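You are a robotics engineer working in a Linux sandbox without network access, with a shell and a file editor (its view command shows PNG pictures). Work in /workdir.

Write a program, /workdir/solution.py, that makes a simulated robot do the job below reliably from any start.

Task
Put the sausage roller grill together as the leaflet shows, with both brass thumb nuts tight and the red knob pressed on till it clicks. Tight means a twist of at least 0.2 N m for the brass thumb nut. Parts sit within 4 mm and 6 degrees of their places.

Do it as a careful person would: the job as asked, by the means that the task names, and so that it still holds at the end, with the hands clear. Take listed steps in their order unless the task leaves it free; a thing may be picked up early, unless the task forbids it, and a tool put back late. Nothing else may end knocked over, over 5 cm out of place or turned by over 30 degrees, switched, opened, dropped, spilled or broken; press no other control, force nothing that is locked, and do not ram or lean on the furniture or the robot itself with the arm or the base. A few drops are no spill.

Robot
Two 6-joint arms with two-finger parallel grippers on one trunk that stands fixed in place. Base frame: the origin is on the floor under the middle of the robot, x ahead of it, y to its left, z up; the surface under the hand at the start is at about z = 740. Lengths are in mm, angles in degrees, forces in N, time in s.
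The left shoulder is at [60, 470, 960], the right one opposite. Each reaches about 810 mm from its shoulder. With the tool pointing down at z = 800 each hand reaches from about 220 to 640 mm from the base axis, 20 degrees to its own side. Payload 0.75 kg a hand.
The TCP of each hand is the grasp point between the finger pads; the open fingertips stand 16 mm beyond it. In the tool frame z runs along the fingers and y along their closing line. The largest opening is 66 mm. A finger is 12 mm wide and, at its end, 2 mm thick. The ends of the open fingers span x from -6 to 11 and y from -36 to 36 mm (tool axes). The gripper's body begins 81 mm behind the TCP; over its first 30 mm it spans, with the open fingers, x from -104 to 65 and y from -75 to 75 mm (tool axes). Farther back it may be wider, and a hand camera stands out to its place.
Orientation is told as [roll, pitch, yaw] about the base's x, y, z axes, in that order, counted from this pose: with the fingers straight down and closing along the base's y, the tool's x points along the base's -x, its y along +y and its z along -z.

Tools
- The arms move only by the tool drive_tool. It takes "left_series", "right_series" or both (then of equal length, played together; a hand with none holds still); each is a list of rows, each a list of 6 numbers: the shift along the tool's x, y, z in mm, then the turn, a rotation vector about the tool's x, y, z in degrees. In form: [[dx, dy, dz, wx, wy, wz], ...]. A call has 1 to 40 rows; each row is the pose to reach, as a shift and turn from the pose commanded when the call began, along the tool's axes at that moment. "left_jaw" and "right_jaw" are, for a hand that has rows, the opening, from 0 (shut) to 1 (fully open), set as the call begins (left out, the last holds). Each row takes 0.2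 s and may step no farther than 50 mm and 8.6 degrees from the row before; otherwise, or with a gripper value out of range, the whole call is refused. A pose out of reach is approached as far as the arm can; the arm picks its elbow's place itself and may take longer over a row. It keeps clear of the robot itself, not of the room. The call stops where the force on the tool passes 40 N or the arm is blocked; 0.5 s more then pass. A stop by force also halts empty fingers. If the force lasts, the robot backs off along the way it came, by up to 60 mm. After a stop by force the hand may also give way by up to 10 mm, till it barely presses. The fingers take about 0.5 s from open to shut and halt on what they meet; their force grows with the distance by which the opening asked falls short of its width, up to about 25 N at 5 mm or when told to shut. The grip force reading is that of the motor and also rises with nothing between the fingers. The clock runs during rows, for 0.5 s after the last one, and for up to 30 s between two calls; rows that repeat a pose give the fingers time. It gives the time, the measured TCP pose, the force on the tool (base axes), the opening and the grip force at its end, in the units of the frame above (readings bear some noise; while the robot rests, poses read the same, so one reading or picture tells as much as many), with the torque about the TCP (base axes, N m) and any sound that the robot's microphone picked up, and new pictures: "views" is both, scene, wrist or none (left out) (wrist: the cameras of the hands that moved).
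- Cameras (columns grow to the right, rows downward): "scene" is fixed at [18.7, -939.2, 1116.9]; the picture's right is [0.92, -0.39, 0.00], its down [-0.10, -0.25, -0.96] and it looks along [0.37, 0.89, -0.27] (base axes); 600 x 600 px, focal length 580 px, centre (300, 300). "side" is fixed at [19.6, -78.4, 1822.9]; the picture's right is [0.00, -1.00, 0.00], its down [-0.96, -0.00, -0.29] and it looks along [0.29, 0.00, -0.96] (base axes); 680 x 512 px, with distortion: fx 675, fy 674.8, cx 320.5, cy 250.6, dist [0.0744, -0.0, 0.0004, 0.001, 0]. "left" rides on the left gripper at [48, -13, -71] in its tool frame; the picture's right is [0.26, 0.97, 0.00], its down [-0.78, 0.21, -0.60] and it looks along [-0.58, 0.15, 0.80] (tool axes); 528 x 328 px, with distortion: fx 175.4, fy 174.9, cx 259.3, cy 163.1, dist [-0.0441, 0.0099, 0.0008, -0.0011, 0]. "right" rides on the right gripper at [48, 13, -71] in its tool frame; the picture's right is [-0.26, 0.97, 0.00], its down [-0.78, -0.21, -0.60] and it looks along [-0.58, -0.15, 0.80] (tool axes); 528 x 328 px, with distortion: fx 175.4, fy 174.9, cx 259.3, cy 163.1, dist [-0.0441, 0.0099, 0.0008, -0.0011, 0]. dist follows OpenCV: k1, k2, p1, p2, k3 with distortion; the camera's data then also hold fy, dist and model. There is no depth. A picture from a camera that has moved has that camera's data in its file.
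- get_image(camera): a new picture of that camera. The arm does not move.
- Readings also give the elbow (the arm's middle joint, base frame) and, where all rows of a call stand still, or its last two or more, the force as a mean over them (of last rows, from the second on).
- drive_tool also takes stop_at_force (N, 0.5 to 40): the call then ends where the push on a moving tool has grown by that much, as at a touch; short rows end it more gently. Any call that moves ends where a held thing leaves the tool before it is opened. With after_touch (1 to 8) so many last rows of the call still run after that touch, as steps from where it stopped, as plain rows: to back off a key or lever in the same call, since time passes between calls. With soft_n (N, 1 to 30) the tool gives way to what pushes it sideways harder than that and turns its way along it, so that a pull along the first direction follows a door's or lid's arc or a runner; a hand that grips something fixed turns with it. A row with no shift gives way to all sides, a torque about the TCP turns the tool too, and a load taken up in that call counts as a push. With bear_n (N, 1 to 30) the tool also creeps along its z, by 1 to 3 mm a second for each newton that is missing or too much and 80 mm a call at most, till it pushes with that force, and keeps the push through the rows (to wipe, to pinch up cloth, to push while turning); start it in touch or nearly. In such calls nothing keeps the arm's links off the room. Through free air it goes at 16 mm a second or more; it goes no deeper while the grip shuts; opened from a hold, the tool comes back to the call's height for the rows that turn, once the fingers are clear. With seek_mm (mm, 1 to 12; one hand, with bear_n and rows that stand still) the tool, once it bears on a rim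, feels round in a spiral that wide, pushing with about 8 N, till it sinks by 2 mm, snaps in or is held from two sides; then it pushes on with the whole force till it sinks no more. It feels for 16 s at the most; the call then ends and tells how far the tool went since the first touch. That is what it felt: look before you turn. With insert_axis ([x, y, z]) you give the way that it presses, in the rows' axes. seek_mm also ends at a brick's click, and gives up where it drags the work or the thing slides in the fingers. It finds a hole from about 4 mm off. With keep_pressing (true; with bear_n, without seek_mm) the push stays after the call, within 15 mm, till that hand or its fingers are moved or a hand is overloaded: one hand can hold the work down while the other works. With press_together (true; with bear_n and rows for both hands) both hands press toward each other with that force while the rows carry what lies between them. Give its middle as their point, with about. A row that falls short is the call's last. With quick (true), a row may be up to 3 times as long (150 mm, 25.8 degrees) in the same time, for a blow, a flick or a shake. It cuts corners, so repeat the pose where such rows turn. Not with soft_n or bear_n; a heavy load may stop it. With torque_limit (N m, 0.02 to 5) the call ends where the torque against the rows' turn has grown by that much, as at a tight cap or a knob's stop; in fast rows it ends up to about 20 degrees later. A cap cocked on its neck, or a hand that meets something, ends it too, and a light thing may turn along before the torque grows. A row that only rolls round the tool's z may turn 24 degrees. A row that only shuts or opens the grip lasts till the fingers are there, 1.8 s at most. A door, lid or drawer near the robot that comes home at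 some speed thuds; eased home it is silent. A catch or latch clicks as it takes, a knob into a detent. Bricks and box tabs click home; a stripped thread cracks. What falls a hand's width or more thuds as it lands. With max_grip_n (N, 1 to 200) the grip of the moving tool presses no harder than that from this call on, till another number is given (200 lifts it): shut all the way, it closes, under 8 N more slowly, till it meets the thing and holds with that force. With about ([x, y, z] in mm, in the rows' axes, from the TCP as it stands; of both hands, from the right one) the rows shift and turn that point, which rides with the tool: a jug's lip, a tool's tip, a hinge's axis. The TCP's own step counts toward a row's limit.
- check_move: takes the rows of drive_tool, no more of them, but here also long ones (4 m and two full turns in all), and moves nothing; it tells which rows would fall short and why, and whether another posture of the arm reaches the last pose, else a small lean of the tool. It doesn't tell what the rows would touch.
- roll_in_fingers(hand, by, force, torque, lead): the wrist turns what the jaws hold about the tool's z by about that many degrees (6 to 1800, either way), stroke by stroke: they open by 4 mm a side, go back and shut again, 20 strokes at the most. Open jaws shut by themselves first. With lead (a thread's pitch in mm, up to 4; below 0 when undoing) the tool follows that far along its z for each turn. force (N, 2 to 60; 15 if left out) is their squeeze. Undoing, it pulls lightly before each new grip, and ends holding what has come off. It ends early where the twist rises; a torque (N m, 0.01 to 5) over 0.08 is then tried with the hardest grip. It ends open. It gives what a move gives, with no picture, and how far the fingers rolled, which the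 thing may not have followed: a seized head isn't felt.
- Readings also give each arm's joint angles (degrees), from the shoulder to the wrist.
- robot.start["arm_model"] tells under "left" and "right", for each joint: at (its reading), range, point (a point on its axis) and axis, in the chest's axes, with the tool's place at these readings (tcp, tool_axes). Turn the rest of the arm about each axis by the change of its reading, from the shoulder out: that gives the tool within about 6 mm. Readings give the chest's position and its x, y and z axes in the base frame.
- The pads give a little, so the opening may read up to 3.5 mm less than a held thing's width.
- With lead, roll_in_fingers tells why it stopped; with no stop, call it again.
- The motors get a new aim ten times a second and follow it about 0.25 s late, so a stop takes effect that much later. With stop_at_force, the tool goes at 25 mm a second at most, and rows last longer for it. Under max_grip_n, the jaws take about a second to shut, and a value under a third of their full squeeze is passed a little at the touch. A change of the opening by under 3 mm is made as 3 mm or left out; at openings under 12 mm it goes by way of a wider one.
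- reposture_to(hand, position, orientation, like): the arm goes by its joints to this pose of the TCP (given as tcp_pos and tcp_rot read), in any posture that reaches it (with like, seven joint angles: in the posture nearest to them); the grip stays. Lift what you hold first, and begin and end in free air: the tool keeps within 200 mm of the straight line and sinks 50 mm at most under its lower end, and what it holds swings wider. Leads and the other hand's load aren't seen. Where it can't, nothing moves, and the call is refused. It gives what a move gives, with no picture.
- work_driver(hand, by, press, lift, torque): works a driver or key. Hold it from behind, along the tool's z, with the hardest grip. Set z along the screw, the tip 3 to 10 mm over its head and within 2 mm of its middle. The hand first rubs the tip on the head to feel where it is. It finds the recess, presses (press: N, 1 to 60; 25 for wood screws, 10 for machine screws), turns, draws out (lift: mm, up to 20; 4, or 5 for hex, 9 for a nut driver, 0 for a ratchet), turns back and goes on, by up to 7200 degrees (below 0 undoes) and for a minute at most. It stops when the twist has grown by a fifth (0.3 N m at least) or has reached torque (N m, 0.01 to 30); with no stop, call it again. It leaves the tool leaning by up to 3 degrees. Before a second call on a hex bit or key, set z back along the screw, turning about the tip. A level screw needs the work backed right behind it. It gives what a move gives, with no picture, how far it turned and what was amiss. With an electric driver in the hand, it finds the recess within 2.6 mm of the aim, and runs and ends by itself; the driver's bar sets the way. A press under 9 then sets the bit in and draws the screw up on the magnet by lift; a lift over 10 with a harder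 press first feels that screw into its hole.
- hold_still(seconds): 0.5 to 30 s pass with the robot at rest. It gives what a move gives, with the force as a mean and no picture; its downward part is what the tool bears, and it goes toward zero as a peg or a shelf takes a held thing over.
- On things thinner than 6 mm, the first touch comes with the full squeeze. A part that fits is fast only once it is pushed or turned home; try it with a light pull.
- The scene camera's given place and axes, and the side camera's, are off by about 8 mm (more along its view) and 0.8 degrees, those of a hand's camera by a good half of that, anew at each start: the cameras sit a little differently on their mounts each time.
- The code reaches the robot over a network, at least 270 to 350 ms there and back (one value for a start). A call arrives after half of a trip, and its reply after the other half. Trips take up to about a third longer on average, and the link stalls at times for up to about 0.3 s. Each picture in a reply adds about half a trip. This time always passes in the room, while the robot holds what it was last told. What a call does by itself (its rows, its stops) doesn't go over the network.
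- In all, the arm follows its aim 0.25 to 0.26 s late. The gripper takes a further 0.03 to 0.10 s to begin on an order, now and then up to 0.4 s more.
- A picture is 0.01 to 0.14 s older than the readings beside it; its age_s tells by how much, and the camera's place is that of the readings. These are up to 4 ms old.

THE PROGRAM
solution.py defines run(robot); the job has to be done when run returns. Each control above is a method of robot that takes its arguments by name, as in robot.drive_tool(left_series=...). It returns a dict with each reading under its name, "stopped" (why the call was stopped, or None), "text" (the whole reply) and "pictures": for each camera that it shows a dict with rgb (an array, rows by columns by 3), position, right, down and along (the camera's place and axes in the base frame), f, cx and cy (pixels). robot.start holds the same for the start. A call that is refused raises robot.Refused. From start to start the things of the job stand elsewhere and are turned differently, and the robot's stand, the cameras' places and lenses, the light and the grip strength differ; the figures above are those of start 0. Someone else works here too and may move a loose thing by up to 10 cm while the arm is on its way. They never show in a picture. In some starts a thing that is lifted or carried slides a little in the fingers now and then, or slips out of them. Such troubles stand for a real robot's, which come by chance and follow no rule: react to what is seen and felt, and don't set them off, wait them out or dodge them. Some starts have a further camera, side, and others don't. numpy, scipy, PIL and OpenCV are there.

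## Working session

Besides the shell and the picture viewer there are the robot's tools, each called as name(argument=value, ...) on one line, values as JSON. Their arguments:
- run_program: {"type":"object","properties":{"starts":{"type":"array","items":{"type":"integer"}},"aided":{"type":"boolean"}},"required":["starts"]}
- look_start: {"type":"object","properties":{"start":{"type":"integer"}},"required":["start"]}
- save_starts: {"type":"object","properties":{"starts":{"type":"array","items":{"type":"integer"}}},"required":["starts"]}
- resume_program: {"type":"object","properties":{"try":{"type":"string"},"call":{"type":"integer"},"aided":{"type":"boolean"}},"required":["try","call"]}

Start 0 reads:
t: 0.0
left_tcp_pos: [314.1, 162.2, 1052.5]
left_tcp_rot: [0.6, 0.4, -0.1]
left_contact_force: [0.1, -0.6, -0.4]
left_ft_torque: [-0.03, 0.01, -0.03]
left_gripper_width: 66.1
left_finger_force: 0.2
left_joint angles: [50.5, 8.2, 0.0, 81.0, 0.0, 91.5, 50.3]
left_elbow: [125.0, 392.0, 1248.1]
right_tcp_pos: [324.6, -137.7, 1041.3]
right_tcp_rot: [-0.6, 0.6, 0.3]
right_contact_force: [-0.2, 0.8, -1.4]
right_ft_torque: [0.02, 0.0, -0.02]
right_gripper_width: 66.1
right_finger_force: 0.2
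right_joint angles: [51.4, 13.5, 0.0, 75.9, 0.1, 91.5, 51.1]
right_elbow: [140.1, -370.0, 1238.1]
chest position: [0.1, 0.2, 960.1]
chest axes: [[1.0, 0.0, 0.0], [0.0, 1.0, 0.0], [0.0, 0.0, 1.0]]
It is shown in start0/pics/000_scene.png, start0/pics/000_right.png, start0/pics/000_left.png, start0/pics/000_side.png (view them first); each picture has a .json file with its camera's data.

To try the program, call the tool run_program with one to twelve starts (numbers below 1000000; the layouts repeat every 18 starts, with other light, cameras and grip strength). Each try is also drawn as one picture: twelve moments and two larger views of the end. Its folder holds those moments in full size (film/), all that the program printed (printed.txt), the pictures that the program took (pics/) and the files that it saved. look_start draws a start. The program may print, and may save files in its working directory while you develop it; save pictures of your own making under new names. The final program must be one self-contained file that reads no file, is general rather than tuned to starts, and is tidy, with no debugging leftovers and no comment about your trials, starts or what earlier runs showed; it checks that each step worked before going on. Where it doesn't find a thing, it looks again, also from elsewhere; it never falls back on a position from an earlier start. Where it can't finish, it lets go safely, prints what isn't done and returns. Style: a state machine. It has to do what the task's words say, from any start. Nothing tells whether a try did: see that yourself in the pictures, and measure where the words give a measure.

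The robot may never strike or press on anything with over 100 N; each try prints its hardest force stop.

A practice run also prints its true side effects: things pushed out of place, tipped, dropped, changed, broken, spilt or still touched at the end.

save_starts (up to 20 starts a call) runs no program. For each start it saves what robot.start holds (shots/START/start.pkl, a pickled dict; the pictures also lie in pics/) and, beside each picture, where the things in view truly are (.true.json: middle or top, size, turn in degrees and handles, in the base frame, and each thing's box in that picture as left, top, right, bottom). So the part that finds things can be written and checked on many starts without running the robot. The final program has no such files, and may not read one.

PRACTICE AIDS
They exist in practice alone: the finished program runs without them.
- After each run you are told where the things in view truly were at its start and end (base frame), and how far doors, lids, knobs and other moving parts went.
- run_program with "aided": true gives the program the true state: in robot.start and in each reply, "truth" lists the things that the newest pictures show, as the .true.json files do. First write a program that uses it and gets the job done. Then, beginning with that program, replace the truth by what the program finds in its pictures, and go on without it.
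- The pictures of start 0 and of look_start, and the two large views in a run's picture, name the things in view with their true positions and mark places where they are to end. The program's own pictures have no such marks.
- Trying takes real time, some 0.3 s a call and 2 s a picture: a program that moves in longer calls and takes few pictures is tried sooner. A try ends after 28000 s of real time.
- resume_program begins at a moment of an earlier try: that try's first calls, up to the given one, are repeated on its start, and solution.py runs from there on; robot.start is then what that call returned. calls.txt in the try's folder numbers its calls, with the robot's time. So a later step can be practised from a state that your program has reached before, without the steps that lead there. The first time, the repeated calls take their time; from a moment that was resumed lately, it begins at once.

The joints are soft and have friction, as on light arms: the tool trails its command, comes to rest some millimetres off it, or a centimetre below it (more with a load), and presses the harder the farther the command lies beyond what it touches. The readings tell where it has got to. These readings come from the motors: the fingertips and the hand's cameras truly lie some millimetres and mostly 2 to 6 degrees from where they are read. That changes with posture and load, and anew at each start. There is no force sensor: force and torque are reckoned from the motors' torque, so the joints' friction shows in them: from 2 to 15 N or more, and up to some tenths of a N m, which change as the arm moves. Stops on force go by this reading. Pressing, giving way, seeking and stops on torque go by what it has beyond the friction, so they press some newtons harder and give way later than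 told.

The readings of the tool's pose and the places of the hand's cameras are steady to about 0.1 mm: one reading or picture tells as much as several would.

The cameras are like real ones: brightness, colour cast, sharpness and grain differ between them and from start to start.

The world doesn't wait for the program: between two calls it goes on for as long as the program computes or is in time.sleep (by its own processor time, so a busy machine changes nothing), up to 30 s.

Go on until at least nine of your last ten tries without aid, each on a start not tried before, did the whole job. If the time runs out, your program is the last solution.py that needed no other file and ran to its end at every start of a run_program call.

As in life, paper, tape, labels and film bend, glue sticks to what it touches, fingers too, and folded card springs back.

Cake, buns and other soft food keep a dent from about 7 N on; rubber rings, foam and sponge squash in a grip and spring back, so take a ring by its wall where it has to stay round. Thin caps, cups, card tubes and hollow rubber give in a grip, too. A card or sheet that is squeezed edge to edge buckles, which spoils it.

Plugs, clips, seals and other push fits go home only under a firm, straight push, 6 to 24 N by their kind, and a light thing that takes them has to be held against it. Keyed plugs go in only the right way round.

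```bash
cd /workdir; ls -laR . | head -60; cat start0/pics/*.json; nproc; free -g; python3 -V; pip list 2>/dev/null
```

```text
.:
total 16
drwxr-xr-x  4 agent agent 4096 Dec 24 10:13 .
drwxr-xr-x 22 root  root  4096 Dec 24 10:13 ..
drwxr-xr-x  2 agent agent 4096 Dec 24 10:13 pics
drwxr-xr-x  3 agent agent 4096 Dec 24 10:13 start0

./pics:
total 8
drwxr-xr-x 2 agent agent 4096 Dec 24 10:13 .
drwxr-xr-x 4 agent agent 4096 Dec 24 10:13 ..

./start0:
total 12
drwxr-xr-x 3 agent agent 4096 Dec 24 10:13 .
drwxr-xr-x 4 agent agent 4096 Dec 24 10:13 ..
drwxr-xr-x 2 agent agent 4096 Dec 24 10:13 pics

./start0/pics:
total 1460
drwxr-xr-x 2 agent agent   4096 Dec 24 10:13 .
drwxr-xr-x 3 agent agent   4096 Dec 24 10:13 ..
-rw-r--r-- 1 agent agent    274 Jan  1  1970 000_left.json
-rw-r--r-- 1 agent agent 278683 Jan  1  1970 000_left.png
-rw-r--r-- 1 agent agent    276 Jan  1  1970 000_right.json
-rw-r--r-- 1 agent agent 253425 Jan  1  1970 000_right.png
-rw-r--r-- 1 agent agent    194 Jan  1  1970 000_scene.json
-rw-r--r-- 1 agent agent 530170 Jan  1  1970 000_scene.png
-rw-r--r-- 1 agent agent    265 Jan  1  1970 000_side.json
-rw-r--r-- 1 agent agent 399049 Jan  1  1970 000_side.png
{"position": [266.6, 149.2, 1123.2], "right": [-0.2549, 0.967, 0.0121], "down": [0.7801, 0.1982, 0.5935], "along": [0.5714, 0.1606, -0.8048], "f": 175.4, "cx": 259.3, "cy": 163.1, "fy": 174.9, "dist": [-0.0441, 0.0099, 0.0008, -0.0011, 0], "model": "radial", "age_s": 0.034}{"position": [276.3, -124.2, 1112.3], "right": [0.2499, 0.9682, -0.0122], "down": [0.7829, -0.1946, 0.591], "along": [0.5698, -0.1573, -0.8066], "f": 175.4, "cx": 259.3, "cy": 163.1, "fy": 174.9, "dist": [-0.0441, 0.0099, 0.0008, -0.0011, 0], "model": "radial", "age_s": 0.05}{"position": [18.7, -939.2, 1116.9], "right": [0.9225, -0.386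, 0.0], "down": [-0.1045, -0.2497, -0.9627], "along": [0.3716, 0.888, -0.2707], "f": 580.2, "cx": 300.0, "cy": 300.0, "age_s": 0.102}{"position": [19.6, -78.4, 1822.9], "right": [0.0035, -1.0, 0.0], "down": [-0.9569, -0.0033, -0.2905], "along": [0.2905, 0.001, -0.9569], "f": 675.0, "cx": 320.5, "cy": 250.6, "fy": 674.8, "dist": [0.0744, -0.0, 0.0004, 0.001, 0], "model": "radial", "age_s": 0.066}2
               total        used        free      shared  buff/cache   available
Mem:               3           0           3           0           0           3
Swap:              0           0           0
Python 3.13.15
```

View /workdir/start0/pics/000_scene.png

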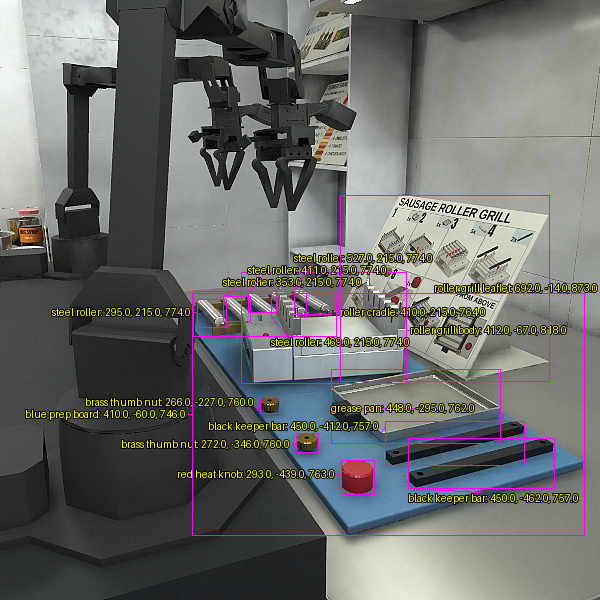

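View /workdir/start0/pics/000_side.png

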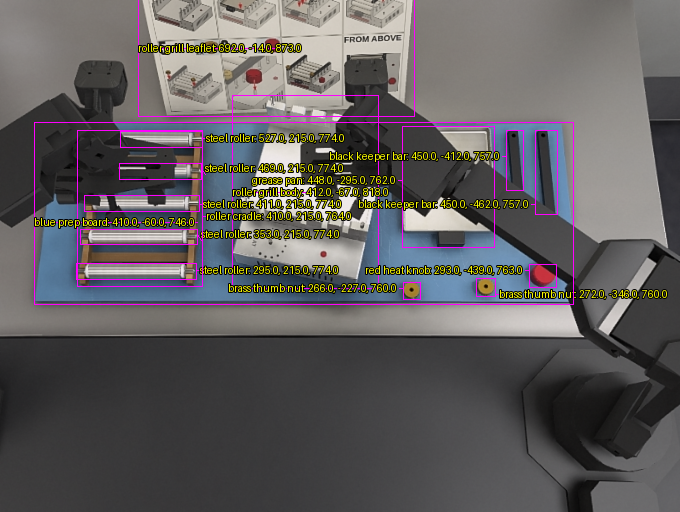

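View /workdir/start0/pics/000_left.png

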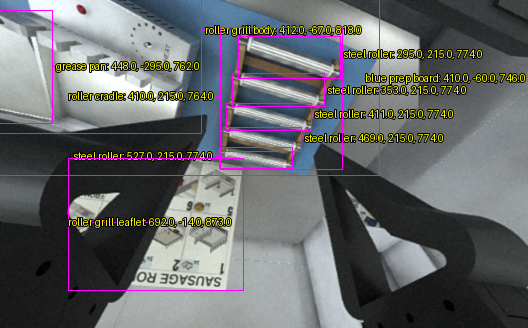

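View /workdir/start0/pics/000_right.png

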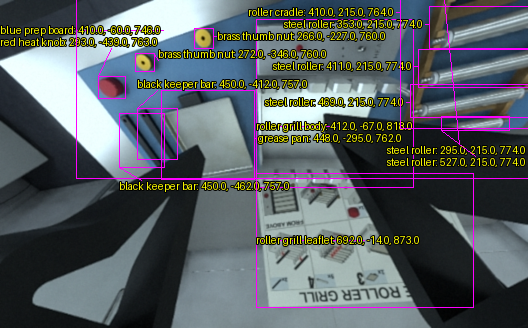

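save_starts(starts=[0,1,2,3,4,5,6,7,8,9,10,11,12,13,14,15,16,17])

```text
shots/0: start.pkl, pics/000_scene.true.json, pics/000_right.true.json, pics/000_left.true.json, pics/000_side.true.json
shots/1: start.pkl, pics/000_scene.true.json, pics/000_right.true.json, pics/000_left.true.json, pics/000_side.true.json
shots/2: start.pkl, pics/000_scene.true.json, pics/000_right.true.json, pics/000_left.true.json, pics/000_side.true.json
shots/3: start.pkl, pics/000_scene.true.json, pics/000_right.true.json, pics/000_left.true.json, pics/000_side.true.json
shots/4: start.pkl, pics/000_scene.true.json, pics/000_right.true.json, pics/000_left.true.json, pics/000_side.true.json
shots/5: start.pkl, pics/000_scene.true.json, pics/000_right.true.json, pics/000_left.true.json, pics/000_side.true.json
shots/6: start.pkl, pics/000_scene.true.json, pics/000_right.true.json, pics/000_left.true.json, pics/000_side.true.json
shots/7: start.pkl, pics/000_scene.true.json, pics/000_right.true.json, pics/000_left.true.json, pics/000_side.true.json
shots/8: start.pkl, pics/000_scene.true.json, pics/000_right.true.json, pics/000_left.true.json, pics/000_side.true.json
shots/9: start.pkl, pics/000_scene.true.json, pics/000_right.true.json, pics/000_left.true.json, pics/000_side.true.json
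shots/10: start.pkl, pics/000_scene.true.json, pics/000_right.true.json, pics/000_left.true.json, pics/000_side.true.json
shots/11: start.pkl, pics/000_scene.true.json, pics/000_right.true.json, pics/000_left.true.json, pics/000_side.true.json
shots/12: start.pkl, pics/000_scene.true.json, pics/000_right.true.json, pics/000_left.true.json, pics/000_side.true.json
shots/13: start.pkl, pics/000_scene.true.json, pics/000_right.true.json, pics/000_left.true.json, pics/000_side.true.json
shots/14: start.pkl, pics/000_scene.true.json, pics/000_right.true.json, pics/000_left.true.json, pics/000_side.true.json
shots/15: start.pkl, pics/000_scene.true.json, pics/000_right.true.json, pics/000_left.true.json, pics/000_side.true.json
shots/16: start.pkl, pics/000_scene.true.json, pics/000_right.true.json, pics/000_left.true.json, pics/000_side.true.json
shots/17: start.pkl, pics/000_scene.true.json, pics/000_right.true.json, pics/000_left.true.json, pics/000_side.true.json
```

View /workdir/shots/0/pics/000_scene.png

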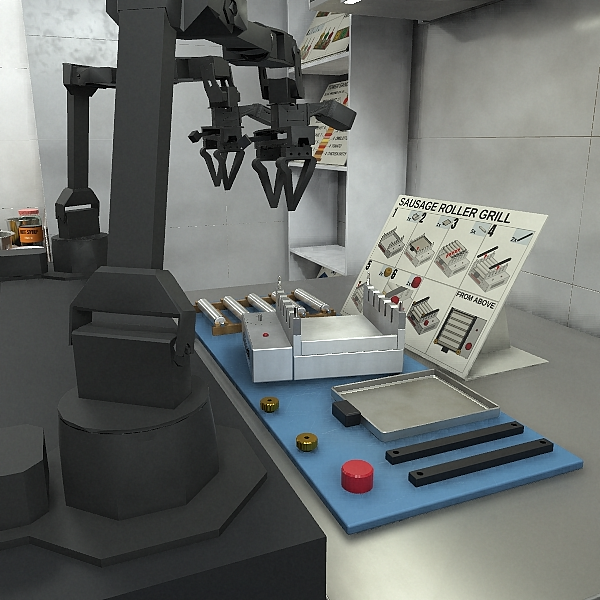

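View /workdir/shots/0/pics/000_side.png

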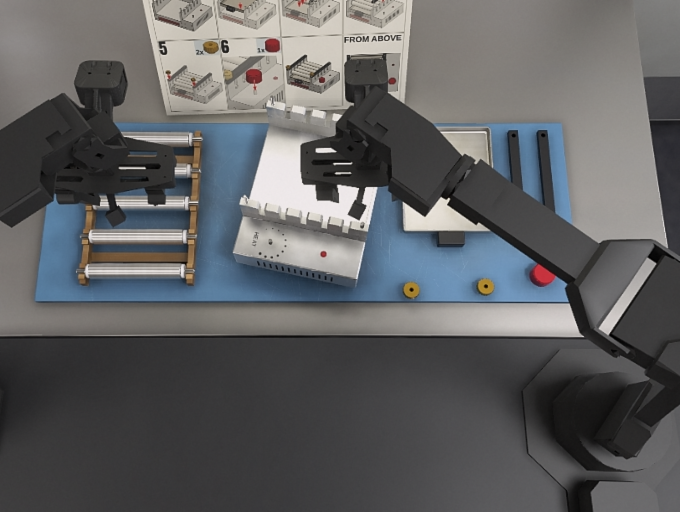

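```bash
cd /workdir; mkdir -p tmp; cat > mont.py <<'E'
import sys,cv2,numpy as np
def mont(files,out,cols,scale=1.0,crop=None,labels=None):
    ims=[]
    for i,f in enumerate(files):
        im=cv2.imread(f) if isinstance(f,str) else f
        if im is None: im=np.zeros((10,10,3),np.uint8)
        if crop: im=im[crop[1]:crop[3],crop[0]:crop[2]]
        im=cv2.resize(im,None,fx=scale,fy=scale,interpolation=cv2.INTER_CUBIC if scale>1 else cv2.INTER_AREA)
        cv2.putText(im,str(labels[i] if labels else i),(3,14),0,0.5,(0,255,255),1)
        ims.append(im)
    h=max(i.shape[0] for i in ims);w=max(i.shape[1] for i in ims)
    rows=(len(ims)+cols-1)//cols
    M=np.zeros((rows*h,cols*w,3),np.uint8)
    for i,im in enumerate(ims):
        M[i//cols*h:i//cols*h+im.shape[0],i%cols*w:i%cols*w+im.shape[1]]=im
    cv2.imwrite(out,M)
E
python3 -c "
from mont import *
mont([f'shots/{i}/pics/000_scene.png' for i in range(9)],'tmp/a.png',3,0.9)
mont([f'shots/{i}/pics/000_scene.png' for i in range(9,18)],'tmp/b.png',3,0.9,labels=list(range(9,18)))
mont([f'shots/{i}/pics/000_side.png' for i in range(18)],'tmp/c.png',4,0.7)
"
python3 -c "
import json,pickle
for i in range(18):
    d=pickle.load(open(f'shots/{i}/start.pkl','rb'))
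    T={}
    import glob
    for f in glob.glob(f'shots/{i}/pics/*.true.json'):
        for t in json.load(open(f))['things']:
            T[(t['name'],tuple(t['centre']))]=t
    print('---',i,d['left_tcp_pos'],d['right_tcp_pos'],d['chest position'],d['scene']['position'],d['scene']['f'],d['scene']['rgb'].shape,d['left']['f'],d['left']['rgb'].shape,'side' in d)
    for k,t in sorted(T.items()):
        if 'steel' in k[0] : continue
        print('   ',t['name'][:12],t['centre'],t['yaw'], t['size'] if i<2 or 'body' in k[0] else '',end=';')
    print([(t['centre'],t['yaw']) for k,t in sorted(T.items()) if 'steel' in k[0]])
"
```

```text
Traceback (most recent call last):
  File "<string>", line 10, in <module>
    print('---',i,d['left_tcp_pos'],d['right_tcp_pos'],d['chest position'],d['scene']['position'],d['scene']['f'],d['scene']['rgb'].shape,d['left']['f'],d['left']['rgb'].shape,'side' in d)
                                                                           ~^^^^^^^^^
KeyError: 'scene'
```

View /workdir/tmp/a.png

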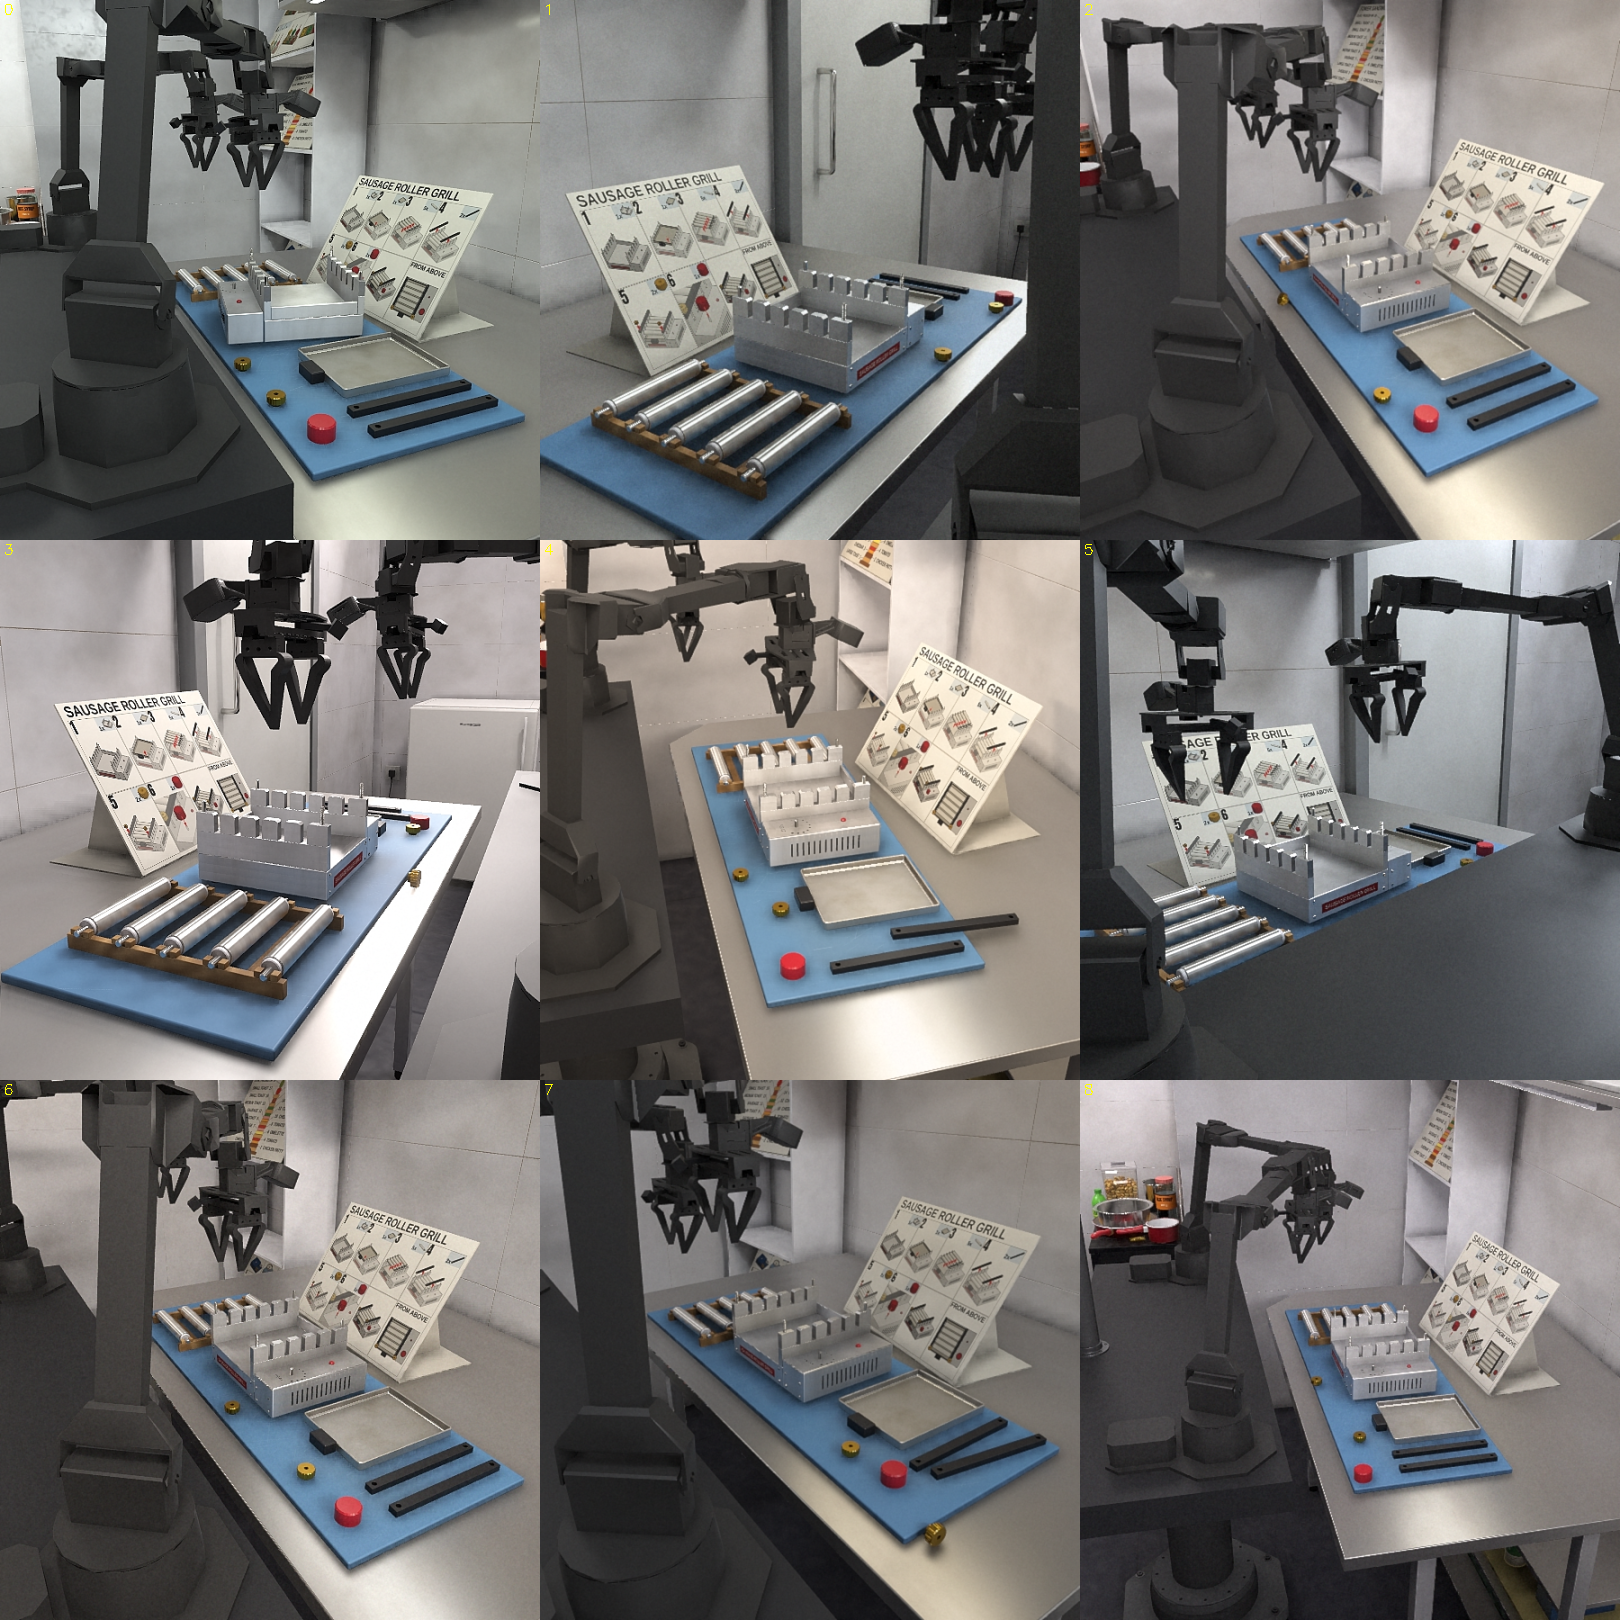

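View /workdir/tmp/c.png

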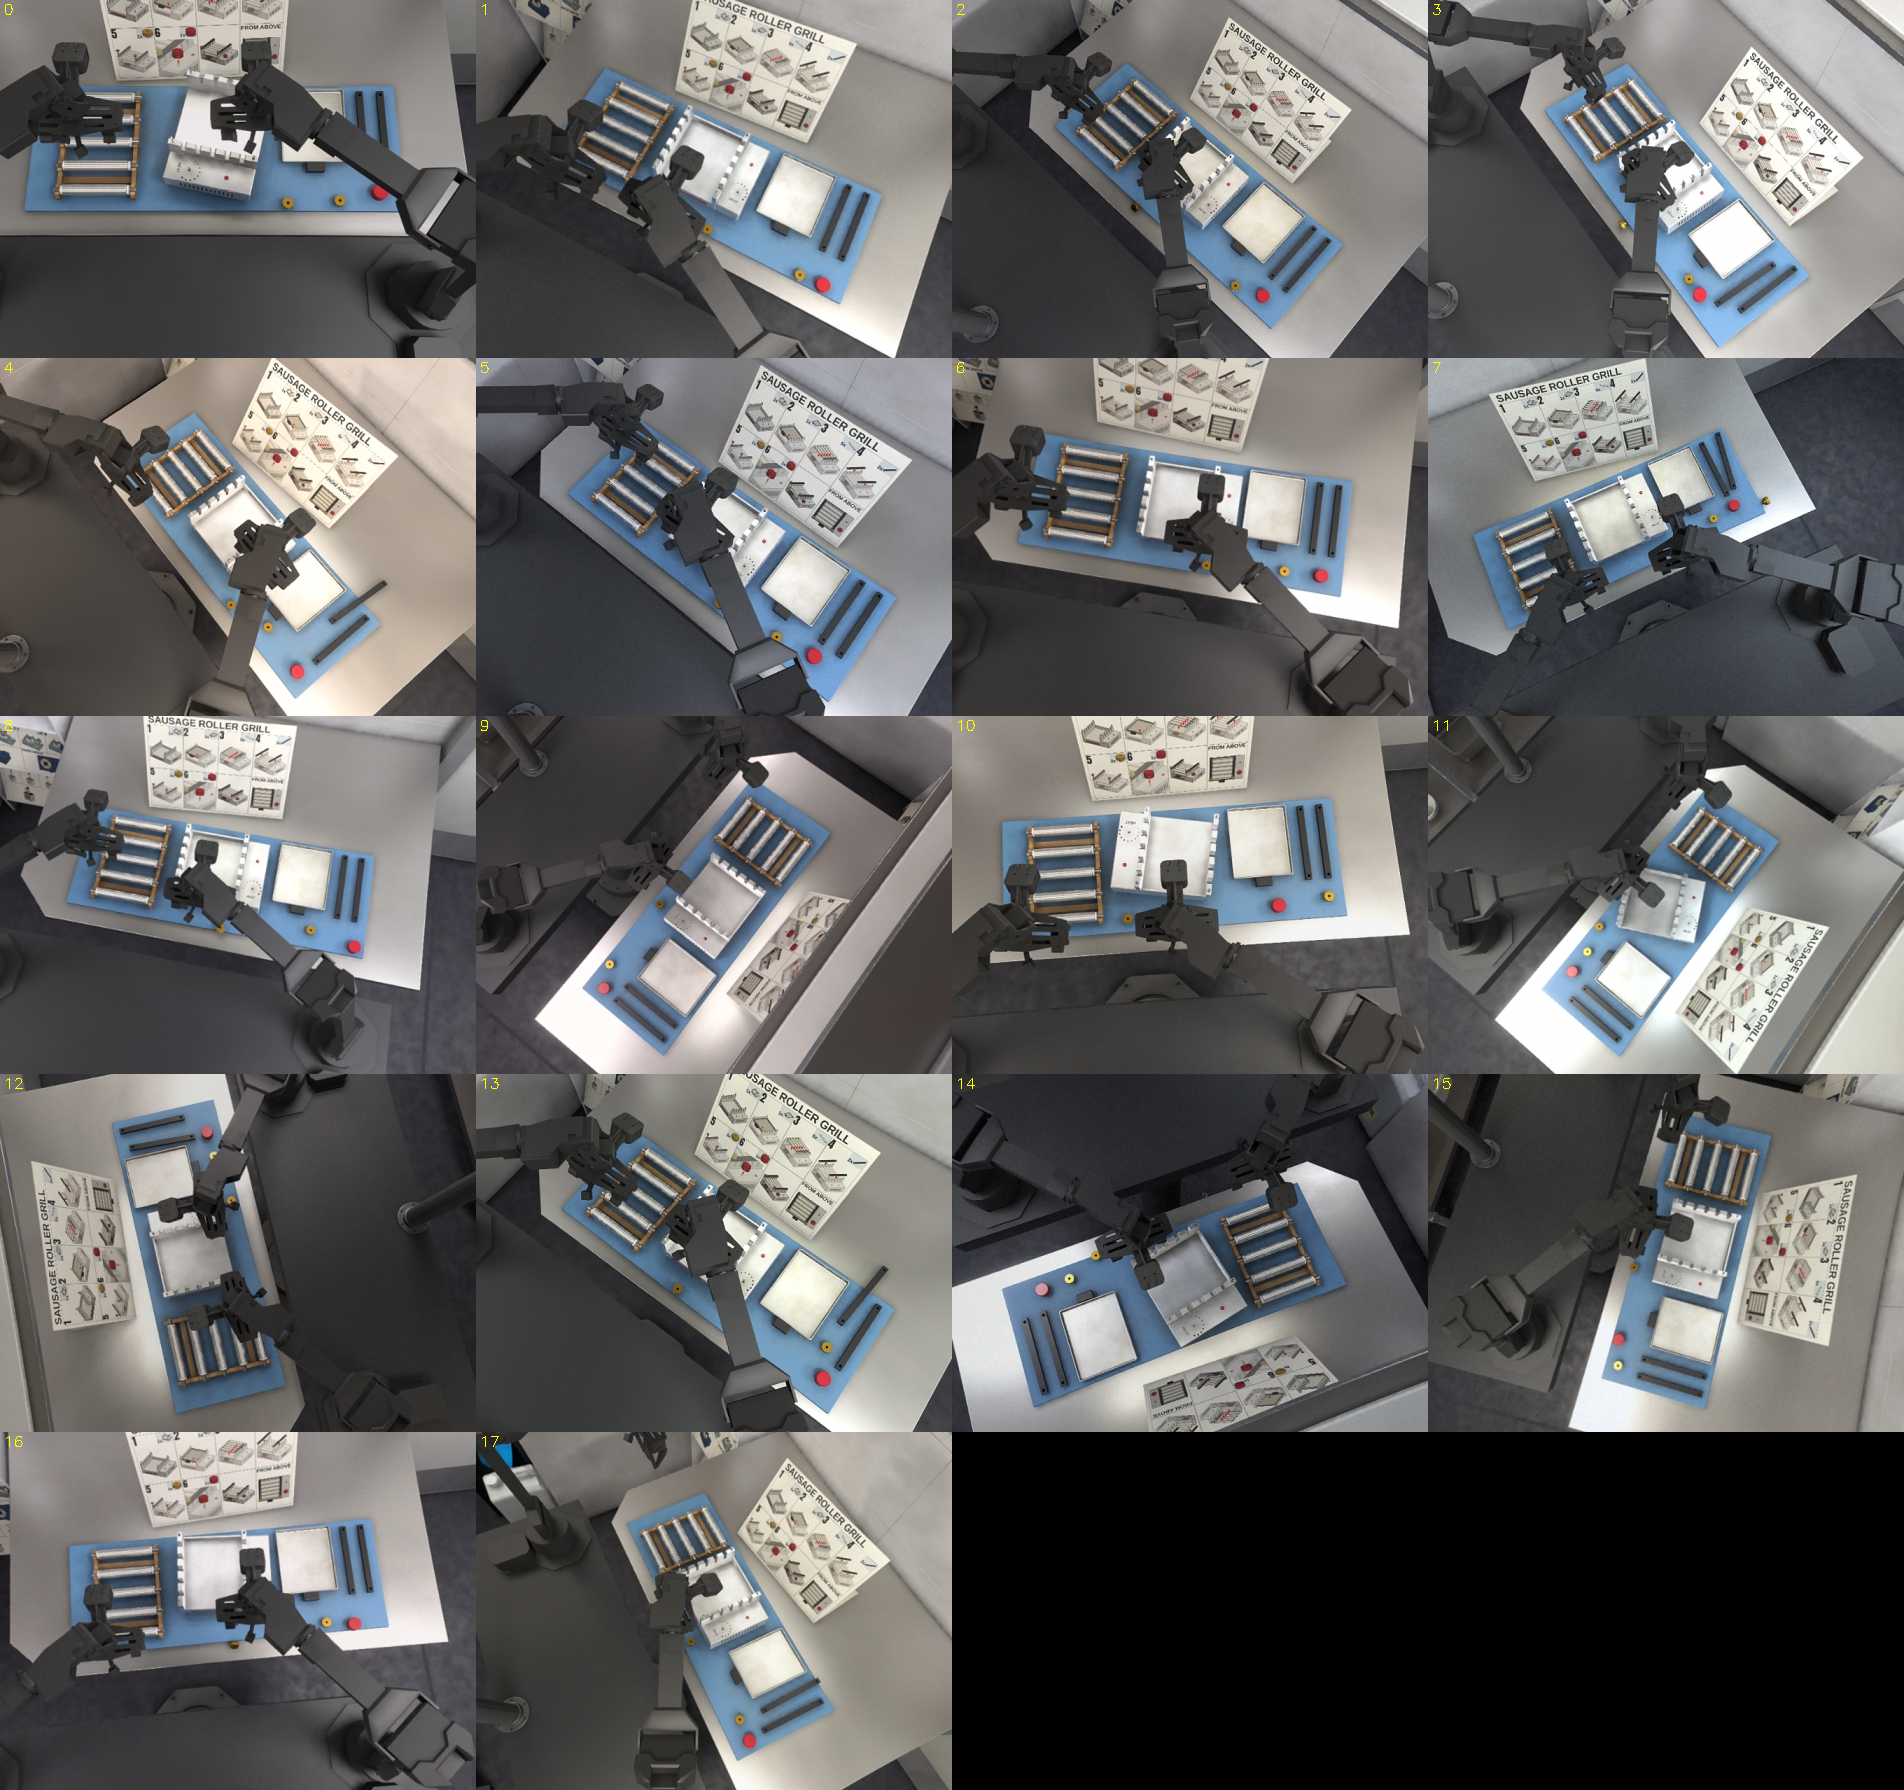

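```bash
cd /workdir; cat > lst.py <<'E'
import json,pickle,glob,sys
import numpy as np
def truth(i):
    T={}
    for f in glob.glob(f'shots/{i}/pics/*.true.json'):
        for t in json.load(open(f))['things']:
            T[(t['name'],tuple(t['centre']))]=t
    return [T[k] for k in sorted(T)]
if __name__=='__main__':
  for i in map(int,sys.argv[1:]):
    d=pickle.load(open(f'shots/{i}/start.pkl','rb'))
    P=d['pictures']
    print('---',i,d['left_tcp_pos'],d['right_tcp_pos'],d['chest position'],P['scene']['position'],P['scene']['f'],P['scene']['rgb'].shape,P['left']['f'],P['left']['rgb'].shape,'side' in P and (P['side']['position'],P['side']['f']))
    for t in truth(i):
        if 'steel' in t['name'] or 'leaflet' in t['name']: continue
        print('   ',t['name'][-8:],[int(x) for x in t['centre']],int(t['yaw']),t['tilt'] or '',end=';')
    print([(t['centre'],t['yaw']) for t in truth(i) if 'steel' in t['name']][::4])
E
python3 lst.py $(seq 0 17)
```

```text
--- 0 [314.1, 162.2, 1052.5] [324.6, -137.7, 1041.3] [0.1, 0.2, 960.1] [  18.7 -939.2 1116.9] 580.2 (600, 600, 3) 175.4 (328, 528, 3) (array([  19.6,  -78.4, 1822.9]), 675.0)
    eper bar [450, -462, 757] -90 ;    eper bar [450, -412, 757] -90 ;    ep board [410, -60, 746] -90 ;    humb nut [266, -227, 760] -48 ;    humb nut [272, -346, 760] 149 ;    ease pan [448, -295, 762] -90 ;    eat knob [293, -439, 763] -131 ;    r cradle [410, 215, 764] -90 ;    ill body [412, -67, 818] 167 ;[([295.0, 215.0, 774.0], -90.0), ([527.0, 215.0, 774.0], -90.0)]
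--- 1 [266.5, 111.6, 1086.4] [277.4, -78.7, 1065.3] [-0.0, -0.0, 960.0] [  29.   727.8 1151.9] 707.4 (600, 600, 3) 175.4 (328, 528, 3) (array([ 146.3, -212.9, 1815.3]), 581.7)
    eper bar [550, -462, 757] -90 ;    eper bar [550, -412, 757] -90 ;    ep board [510, -60, 746] -90 ;    humb nut [362, -126, 760] 179 ;    humb nut [366, -383, 760] -99 ;    ease pan [548, -295, 762] -90 ;    eat knob [370, -442, 763] -14 ;    r cradle [510, 215, 764] -90 ;    ill body [520, -61, 818] -90 ;[([395.0, 215.0, 774.0], -90.0), ([627.0, 215.0, 774.0], -90.0)]
--- 2 [319.2, 149.8, 1047.1] [326.8, -132.1, 1046.5] [0.1, 0.2, 960.0] [   8.2 -920.7 1272.8] 565.2 (600, 600, 3) 175.4 (328, 528, 3) (array([  69.9, -422.5, 2149.9]), 706.5)
    eper bar [500, -512, 757] -90 ;    eper bar [500, -462, 757] -90 ;    ep board [460, -110, 746] -90 ;    humb nut [290, -43, 752] -127 54;    humb nut [317, -406, 760] 131 ;    ease pan [498, -345, 762] -90 ;    eat knob [348, -477, 763] -113 ;    r cradle [460, 165, 764] -90 ;    ill body [470, -111, 818] -90 ;[([345.0, 165.0, 774.0], -90.0), ([577.0, 165.0, 774.0], -90.0)]
--- 3 [372.9, 186.9, 1017.4] [324.1, -139.8, 1026.7] [-0.2, 0.0, 960.1] [ 113.6  795.8 1074.8] 688.1 (600, 600, 3) 175.4 (328, 528, 3) (array([  63.7, -503.9, 2107.3]), 706.5)
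    eper bar [450, -419, 757] 87 ;    eper bar [489, -465, 757] -91 ;    ep board [456, -62, 746] -91 ;    humb nut [282, -82, 753] 88 90;    humb nut [333, -320, 760] -91 ;    ease pan [490, -298, 762] -91 ;    eat knob [331, -369, 763] -16 ;    r cradle [460, 213, 764] -91 ;    ill body [466, -63, 818] -91 ;[([345.0, 215.0, 774.0], -91.0), ([577.0, 211.0, 774.0], -91.0)]
--- 4 [278.8, 73.1, 1060.8] [393.7, -239.9, 1043.9] [-0.1, -0.1, 959.9] [  156.1 -1288.5  1446. ] 824.2 (600, 600, 3) 175.4 (328, 528, 3) (array([ 239.5, -326.2, 1844. ]), 528.2)
    eper bar [490, -513, 757] -90 ;    eper bar [599, -468, 757] -94 ;    ep board [451, -111, 746] -90 ;    humb nut [308, -251, 760] -76 ;    humb nut [352, -363, 760] 82 ;    ease pan [489, -346, 762] -90 ;    eat knob [338, -499, 763] -147 ;    r cradle [452, 164, 764] -90 ;    ill body [461, -111, 818] -90 ;[([337.0, 165.0, 774.0], -90.0), ([569.0, 164.0, 774.0], -90.0)]
--- 5 [370.8, 191.4, 990.4] [278.5, -74.8, 1048.5] [-0.1, 0.1, 959.9] [-301.4  574.8 1148.9] 625.4 (600, 600, 3) 175.4 (328, 528, 3) (array([  70.7, -266.6, 1814.8]), 590.4)
    eper bar [450, -462, 757] -90 ;    eper bar [450, -412, 757] -90 ;    ep board [410, -60, 746] -90 ;    humb nut [270, -159, 760] -76 ;    humb nut [292, -320, 760] -90 ;    ease pan [448, -295, 762] -90 ;    eat knob [312, -415, 763] -120 ;    r cradle [410, 215, 764] -90 ;    ill body [420, -61, 818] -90 ;[([295.0, 215.0, 774.0], -90.0), ([527.0, 215.0, 774.0], -90.0)]
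--- 6 [356.9, 217.4, 1065.0] [335.1, -108.2, 1021.6] [0.1, -0.1, 960.1] [  -4.8 -850.5 1262.4] 589.5 (600, 600, 3) 175.4 (328, 528, 3) (array([ 226. ,  -82. , 1849.2]), 573.5)
    eper bar [500, -462, 757] -90 ;    eper bar [500, -412, 757] -90 ;    ep board [460, -60, 746] -90 ;    humb nut [322, -138, 760] -174 ;    humb nut [341, -343, 760] -19 ;    ease pan [498, -295, 762] -90 ;    eat knob [345, -438, 763] 130 ;    r cradle [460, 215, 764] -90 ;    ill body [468, -72, 818] -90 ;[([345.0, 215.0, 774.0], -90.0), ([577.0, 215.0, 774.0], -90.0)]
--- 7 [339.8, 91.9, 989.0] [314.4, -160.3, 1064.7] [0.1, 0.0, 960.2] [ -36.3 -837.7 1239.6] 603.2 (600, 600, 3) 175.4 (328, 528, 3) (array([ 259.2,  -58.8, 1848.8]), 501.9)
    eper bar [550, -412, 757] -90 ;    eper bar [560, -458, 757] -100 ;    ep board [510, -60, 746] -90 ;    humb nut [384, -515, 754] -1 90;    humb nut [400, -335, 760] -63 ;    ease pan [548, -295, 762] -90 ;    eat knob [412, -413, 763] 171 ;    r cradle [510, 215, 764] -90 ;    ill body [520, -61, 818] -90 ;[([395.0, 215.0, 774.0], -90.0), ([627.0, 215.0, 774.0], -90.0)]
--- 8 [370.5, 191.5, 1018.0] [275.1, -86.8, 1071.6] [0.1, -0.0, 960.0] [   29.9 -1637.1  1595.2] 824.2 (600, 600, 3) 175.4 (328, 528, 3) (array([  -9.6, -201.1, 2162. ]), 706.5)
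    eper bar [500, -500, 757] -90 ;    eper bar [500, -450, 757] -90 ;    ep board [458, -99, 746] -90 ;    humb nut [305, -124, 760] -12 ;    humb nut [349, -380, 760] 51 ;    ease pan [497, -333, 762] -90 ;    eat knob [325, -507, 763] 36 ;    r cradle [457, 176, 764] -90 ;    ill body [468, -99, 818] -90 ;[([341.0, 176.0, 774.0], -90.0), ([573.0, 177.0, 774.0], -90.0)]
--- 9 [346.1, 233.6, 1073.1] [347.2, -59.8, 988.9] [0.1, 0.1, 960.1] [ 194.8  793.9 1268. ] 599.7 (600, 600, 3) 175.4 (328, 528, 3) (array([ 632.5, -228. , 2179.8]), 645.3)
    eper bar [550, -412, 757] -90 ;    eper bar [550, -362, 757] -90 ;    ep board [510, -10, 746] -90 ;    humb nut [374, -342, 760] -152 ;    humb nut [377, -103, 760] -84 ;    ease pan [548, -245, 762] -90 ;    eat knob [407, -406, 763] -86 ;    r cradle [510, 265, 764] -90 ;    ill body [520, -11, 818] -90 ;[([395.0, 265.0, 774.0], -90.0), ([627.0, 265.0, 774.0], -90.0)]
--- 10 [323.0, 142.4, 1033.3] [331.7, -118.7, 991.1] [-0.0, -0.1, 960.1] [-168.9  467.6 1301.9] 656.4 (600, 600, 3) 175.4 (328, 528, 3) (array([ 255.4, -111.2, 1846. ]), 613.6)
    eper bar [552, -463, 757] -90 ;    eper bar [553, -513, 757] -90 ;    ep board [509, -111, 746] -90 ;    humb nut [381, 9, 760] 5 ;    humb nut [405, -506, 760] -64 ;    ease pan [549, -346, 762] -90 ;    eat knob [390, -377, 763] 43 ;    r cradle [507, 164, 764] -90 ;    ill body [533, -95, 818] 80 ;[([392.0, 163.0, 774.0], -90.0), ([624.0, 165.0, 774.0], -90.0)]
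--- 11 [315.7, 157.8, 1053.3] [339.6, -93.7, 990.2] [0.0, 0.0, 960.0] [ -129.  -1598.5  1415.4] 824.2 (600, 600, 3) 175.4 (328, 528, 3) (array([ 510.4, -206.3, 1842.9]), 468.6)
    eper bar [491, -463, 757] -90 ;    eper bar [500, -412, 757] -90 ;    ep board [460, -60, 746] -90 ;    humb nut [320, -235, 760] -142 ;    humb nut [342, -320, 760] -90 ;    ease pan [498, -295, 762] -90 ;    eat knob [345, -395, 763] -90 ;    r cradle [460, 215, 764] -90 ;    ill body [438, -54, 818] 26 ;[([345.0, 215.0, 774.0], -90.0), ([577.0, 215.0, 774.0], -90.0)]
--- 12 [325.8, 136.8, 1044.0] [339.7, -96.5, 1036.3] [-0.2, -0.0, 959.9] [  75.9  771.2 1192.4] 594.4 (600, 600, 3) 175.4 (328, 528, 3) (array([ 367.8,  157. , 2190.6]), 706.5)
    eper bar [432, -400, 757] 88 ;    eper bar [450, -462, 757] -89 ;    ep board [403, -61, 746] -89 ;    humb nut [269, -178, 760] -132 ;    humb nut [289, -322, 760] -89 ;    ease pan [445, -295, 762] -89 ;    eat knob [294, -397, 763] -89 ;    r cradle [399, 214, 764] -89 ;    ill body [413, -61, 818] -89 ;[([284.0, 213.0, 774.0], -89.0), ([516.0, 216.0, 774.0], -89.0)]
--- 13 [329.4, 127.1, 1055.0] [340.2, -93.6, 1043.2] [-0.0, 0.1, 960.0] [ 663.   741.  1132.6] 638.7 (600, 600, 3) 175.4 (328, 528, 3) (array([ 148.3, -245.3, 1835.6]), 593.7)
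    eper bar [475, -494, 757] -91 ;    eper bar [573, -451, 757] 84 ;    ep board [442, -91, 746] -91 ;    humb nut [299, -56, 760] 137 ;    humb nut [403, -443, 760] -102 ;    ease pan [476, -327, 762] -91 ;    eat knob [333, -473, 763] -53 ;    r cradle [448, 183, 764] -91 ;    ill body [452, -92, 818] -91 ;[([332.0, 186.0, 774.0], -91.0), ([564.0, 181.0, 774.0], -91.0)]
--- 14 [334.3, 112.4, 1019.4] [381.3, -168.6, 991.0] [-0.0, 0.2, 960.0] [  39.9 -903.7 1309.4] 593.0 (600, 600, 3) 175.4 (328, 528, 3) (array([ 606.2, -170.1, 1830.9]), 570.9)
    eper bar [500, -512, 757] -90 ;    eper bar [500, -462, 757] -90 ;    ep board [460, -110, 746] -90 ;    humb nut [306, -284, 760] 27 ;    humb nut [342, -370, 760] -90 ;    ease pan [498, -345, 762] -90 ;    eat knob [345, -445, 763] -90 ;    r cradle [460, 165, 764] -90 ;    ill body [478, -78, 818] 11 ;[([345.0, 165.0, 774.0], -90.0), ([577.0, 165.0, 774.0], -90.0)]
--- 15 [324.9, 137.3, 1021.3] [318.0, -152.7, 1061.5] [-0.1, -0.1, 960.0] [-237.   506.1 1268.2] 562.1 (600, 600, 3) 175.4 (328, 528, 3) (array([ 391.9, -285.8, 1857.4]), 509.4)
    eper bar [500, -512, 757] -90 ;    eper bar [500, -462, 757] -90 ;    ep board [460, -110, 746] -90 ;    humb nut [306, -206, 760] -54 ;    humb nut [339, -498, 760] -157 ;    ease pan [498, -345, 762] -90 ;    eat knob [320, -426, 763] -163 ;    r cradle [460, 165, 764] -90 ;    ill body [470, -111, 818] -90 ;[([345.0, 165.0, 774.0], -90.0), ([577.0, 165.0, 774.0], -90.0)]
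--- 16 [339.4, 94.8, 990.7] [365.9, -200.1, 1014.6] [0.1, -0.1, 960.0] [-483.9  637.1 1315.5] 824.2 (600, 600, 3) 175.4 (328, 528, 3) (array([ 242.4, -137.3, 1846.1]), 560.4)
    eper bar [550, -562, 757] -90 ;    eper bar [550, -512, 757] -90 ;    ep board [510, -160, 746] -90 ;    humb nut [341, -169, 752] -151 59;    humb nut [376, -427, 760] -146 ;    ease pan [548, -395, 762] -90 ;    eat knob [365, -501, 763] 44 ;    r cradle [510, 115, 764] -90 ;    ill body [534, -161, 818] -93 ;[([395.0, 115.0, 774.0], -90.0), ([627.0, 115.0, 774.0], -90.0)]
--- 17 [407.4, 414.5, 1095.9] [287.7, 5.8, 988.4] [-0.0, 0.1, 959.9] [ 144.2  891.3 1166.4] 582.3 (600, 600, 3) 175.4 (328, 528, 3) (array([ 217.8, -286.3, 1790.9]), 481.0)
    eper bar [482, -340, 757] -91 ;    eper bar [507, -289, 757] 91 ;    ep board [447, 63, 746] -91 ;    humb nut [311, -13, 760] -92 ;    humb nut [338, -283, 760] 130 ;    ease pan [483, -173, 762] -91 ;    eat knob [335, -344, 763] -62 ;    r cradle [451, 338, 764] -91 ;    ill body [457, 62, 818] -91 ;[([335.0, 339.0, 774.0], -91.0), ([567.0, 336.0, 774.0], -91.0)]
```

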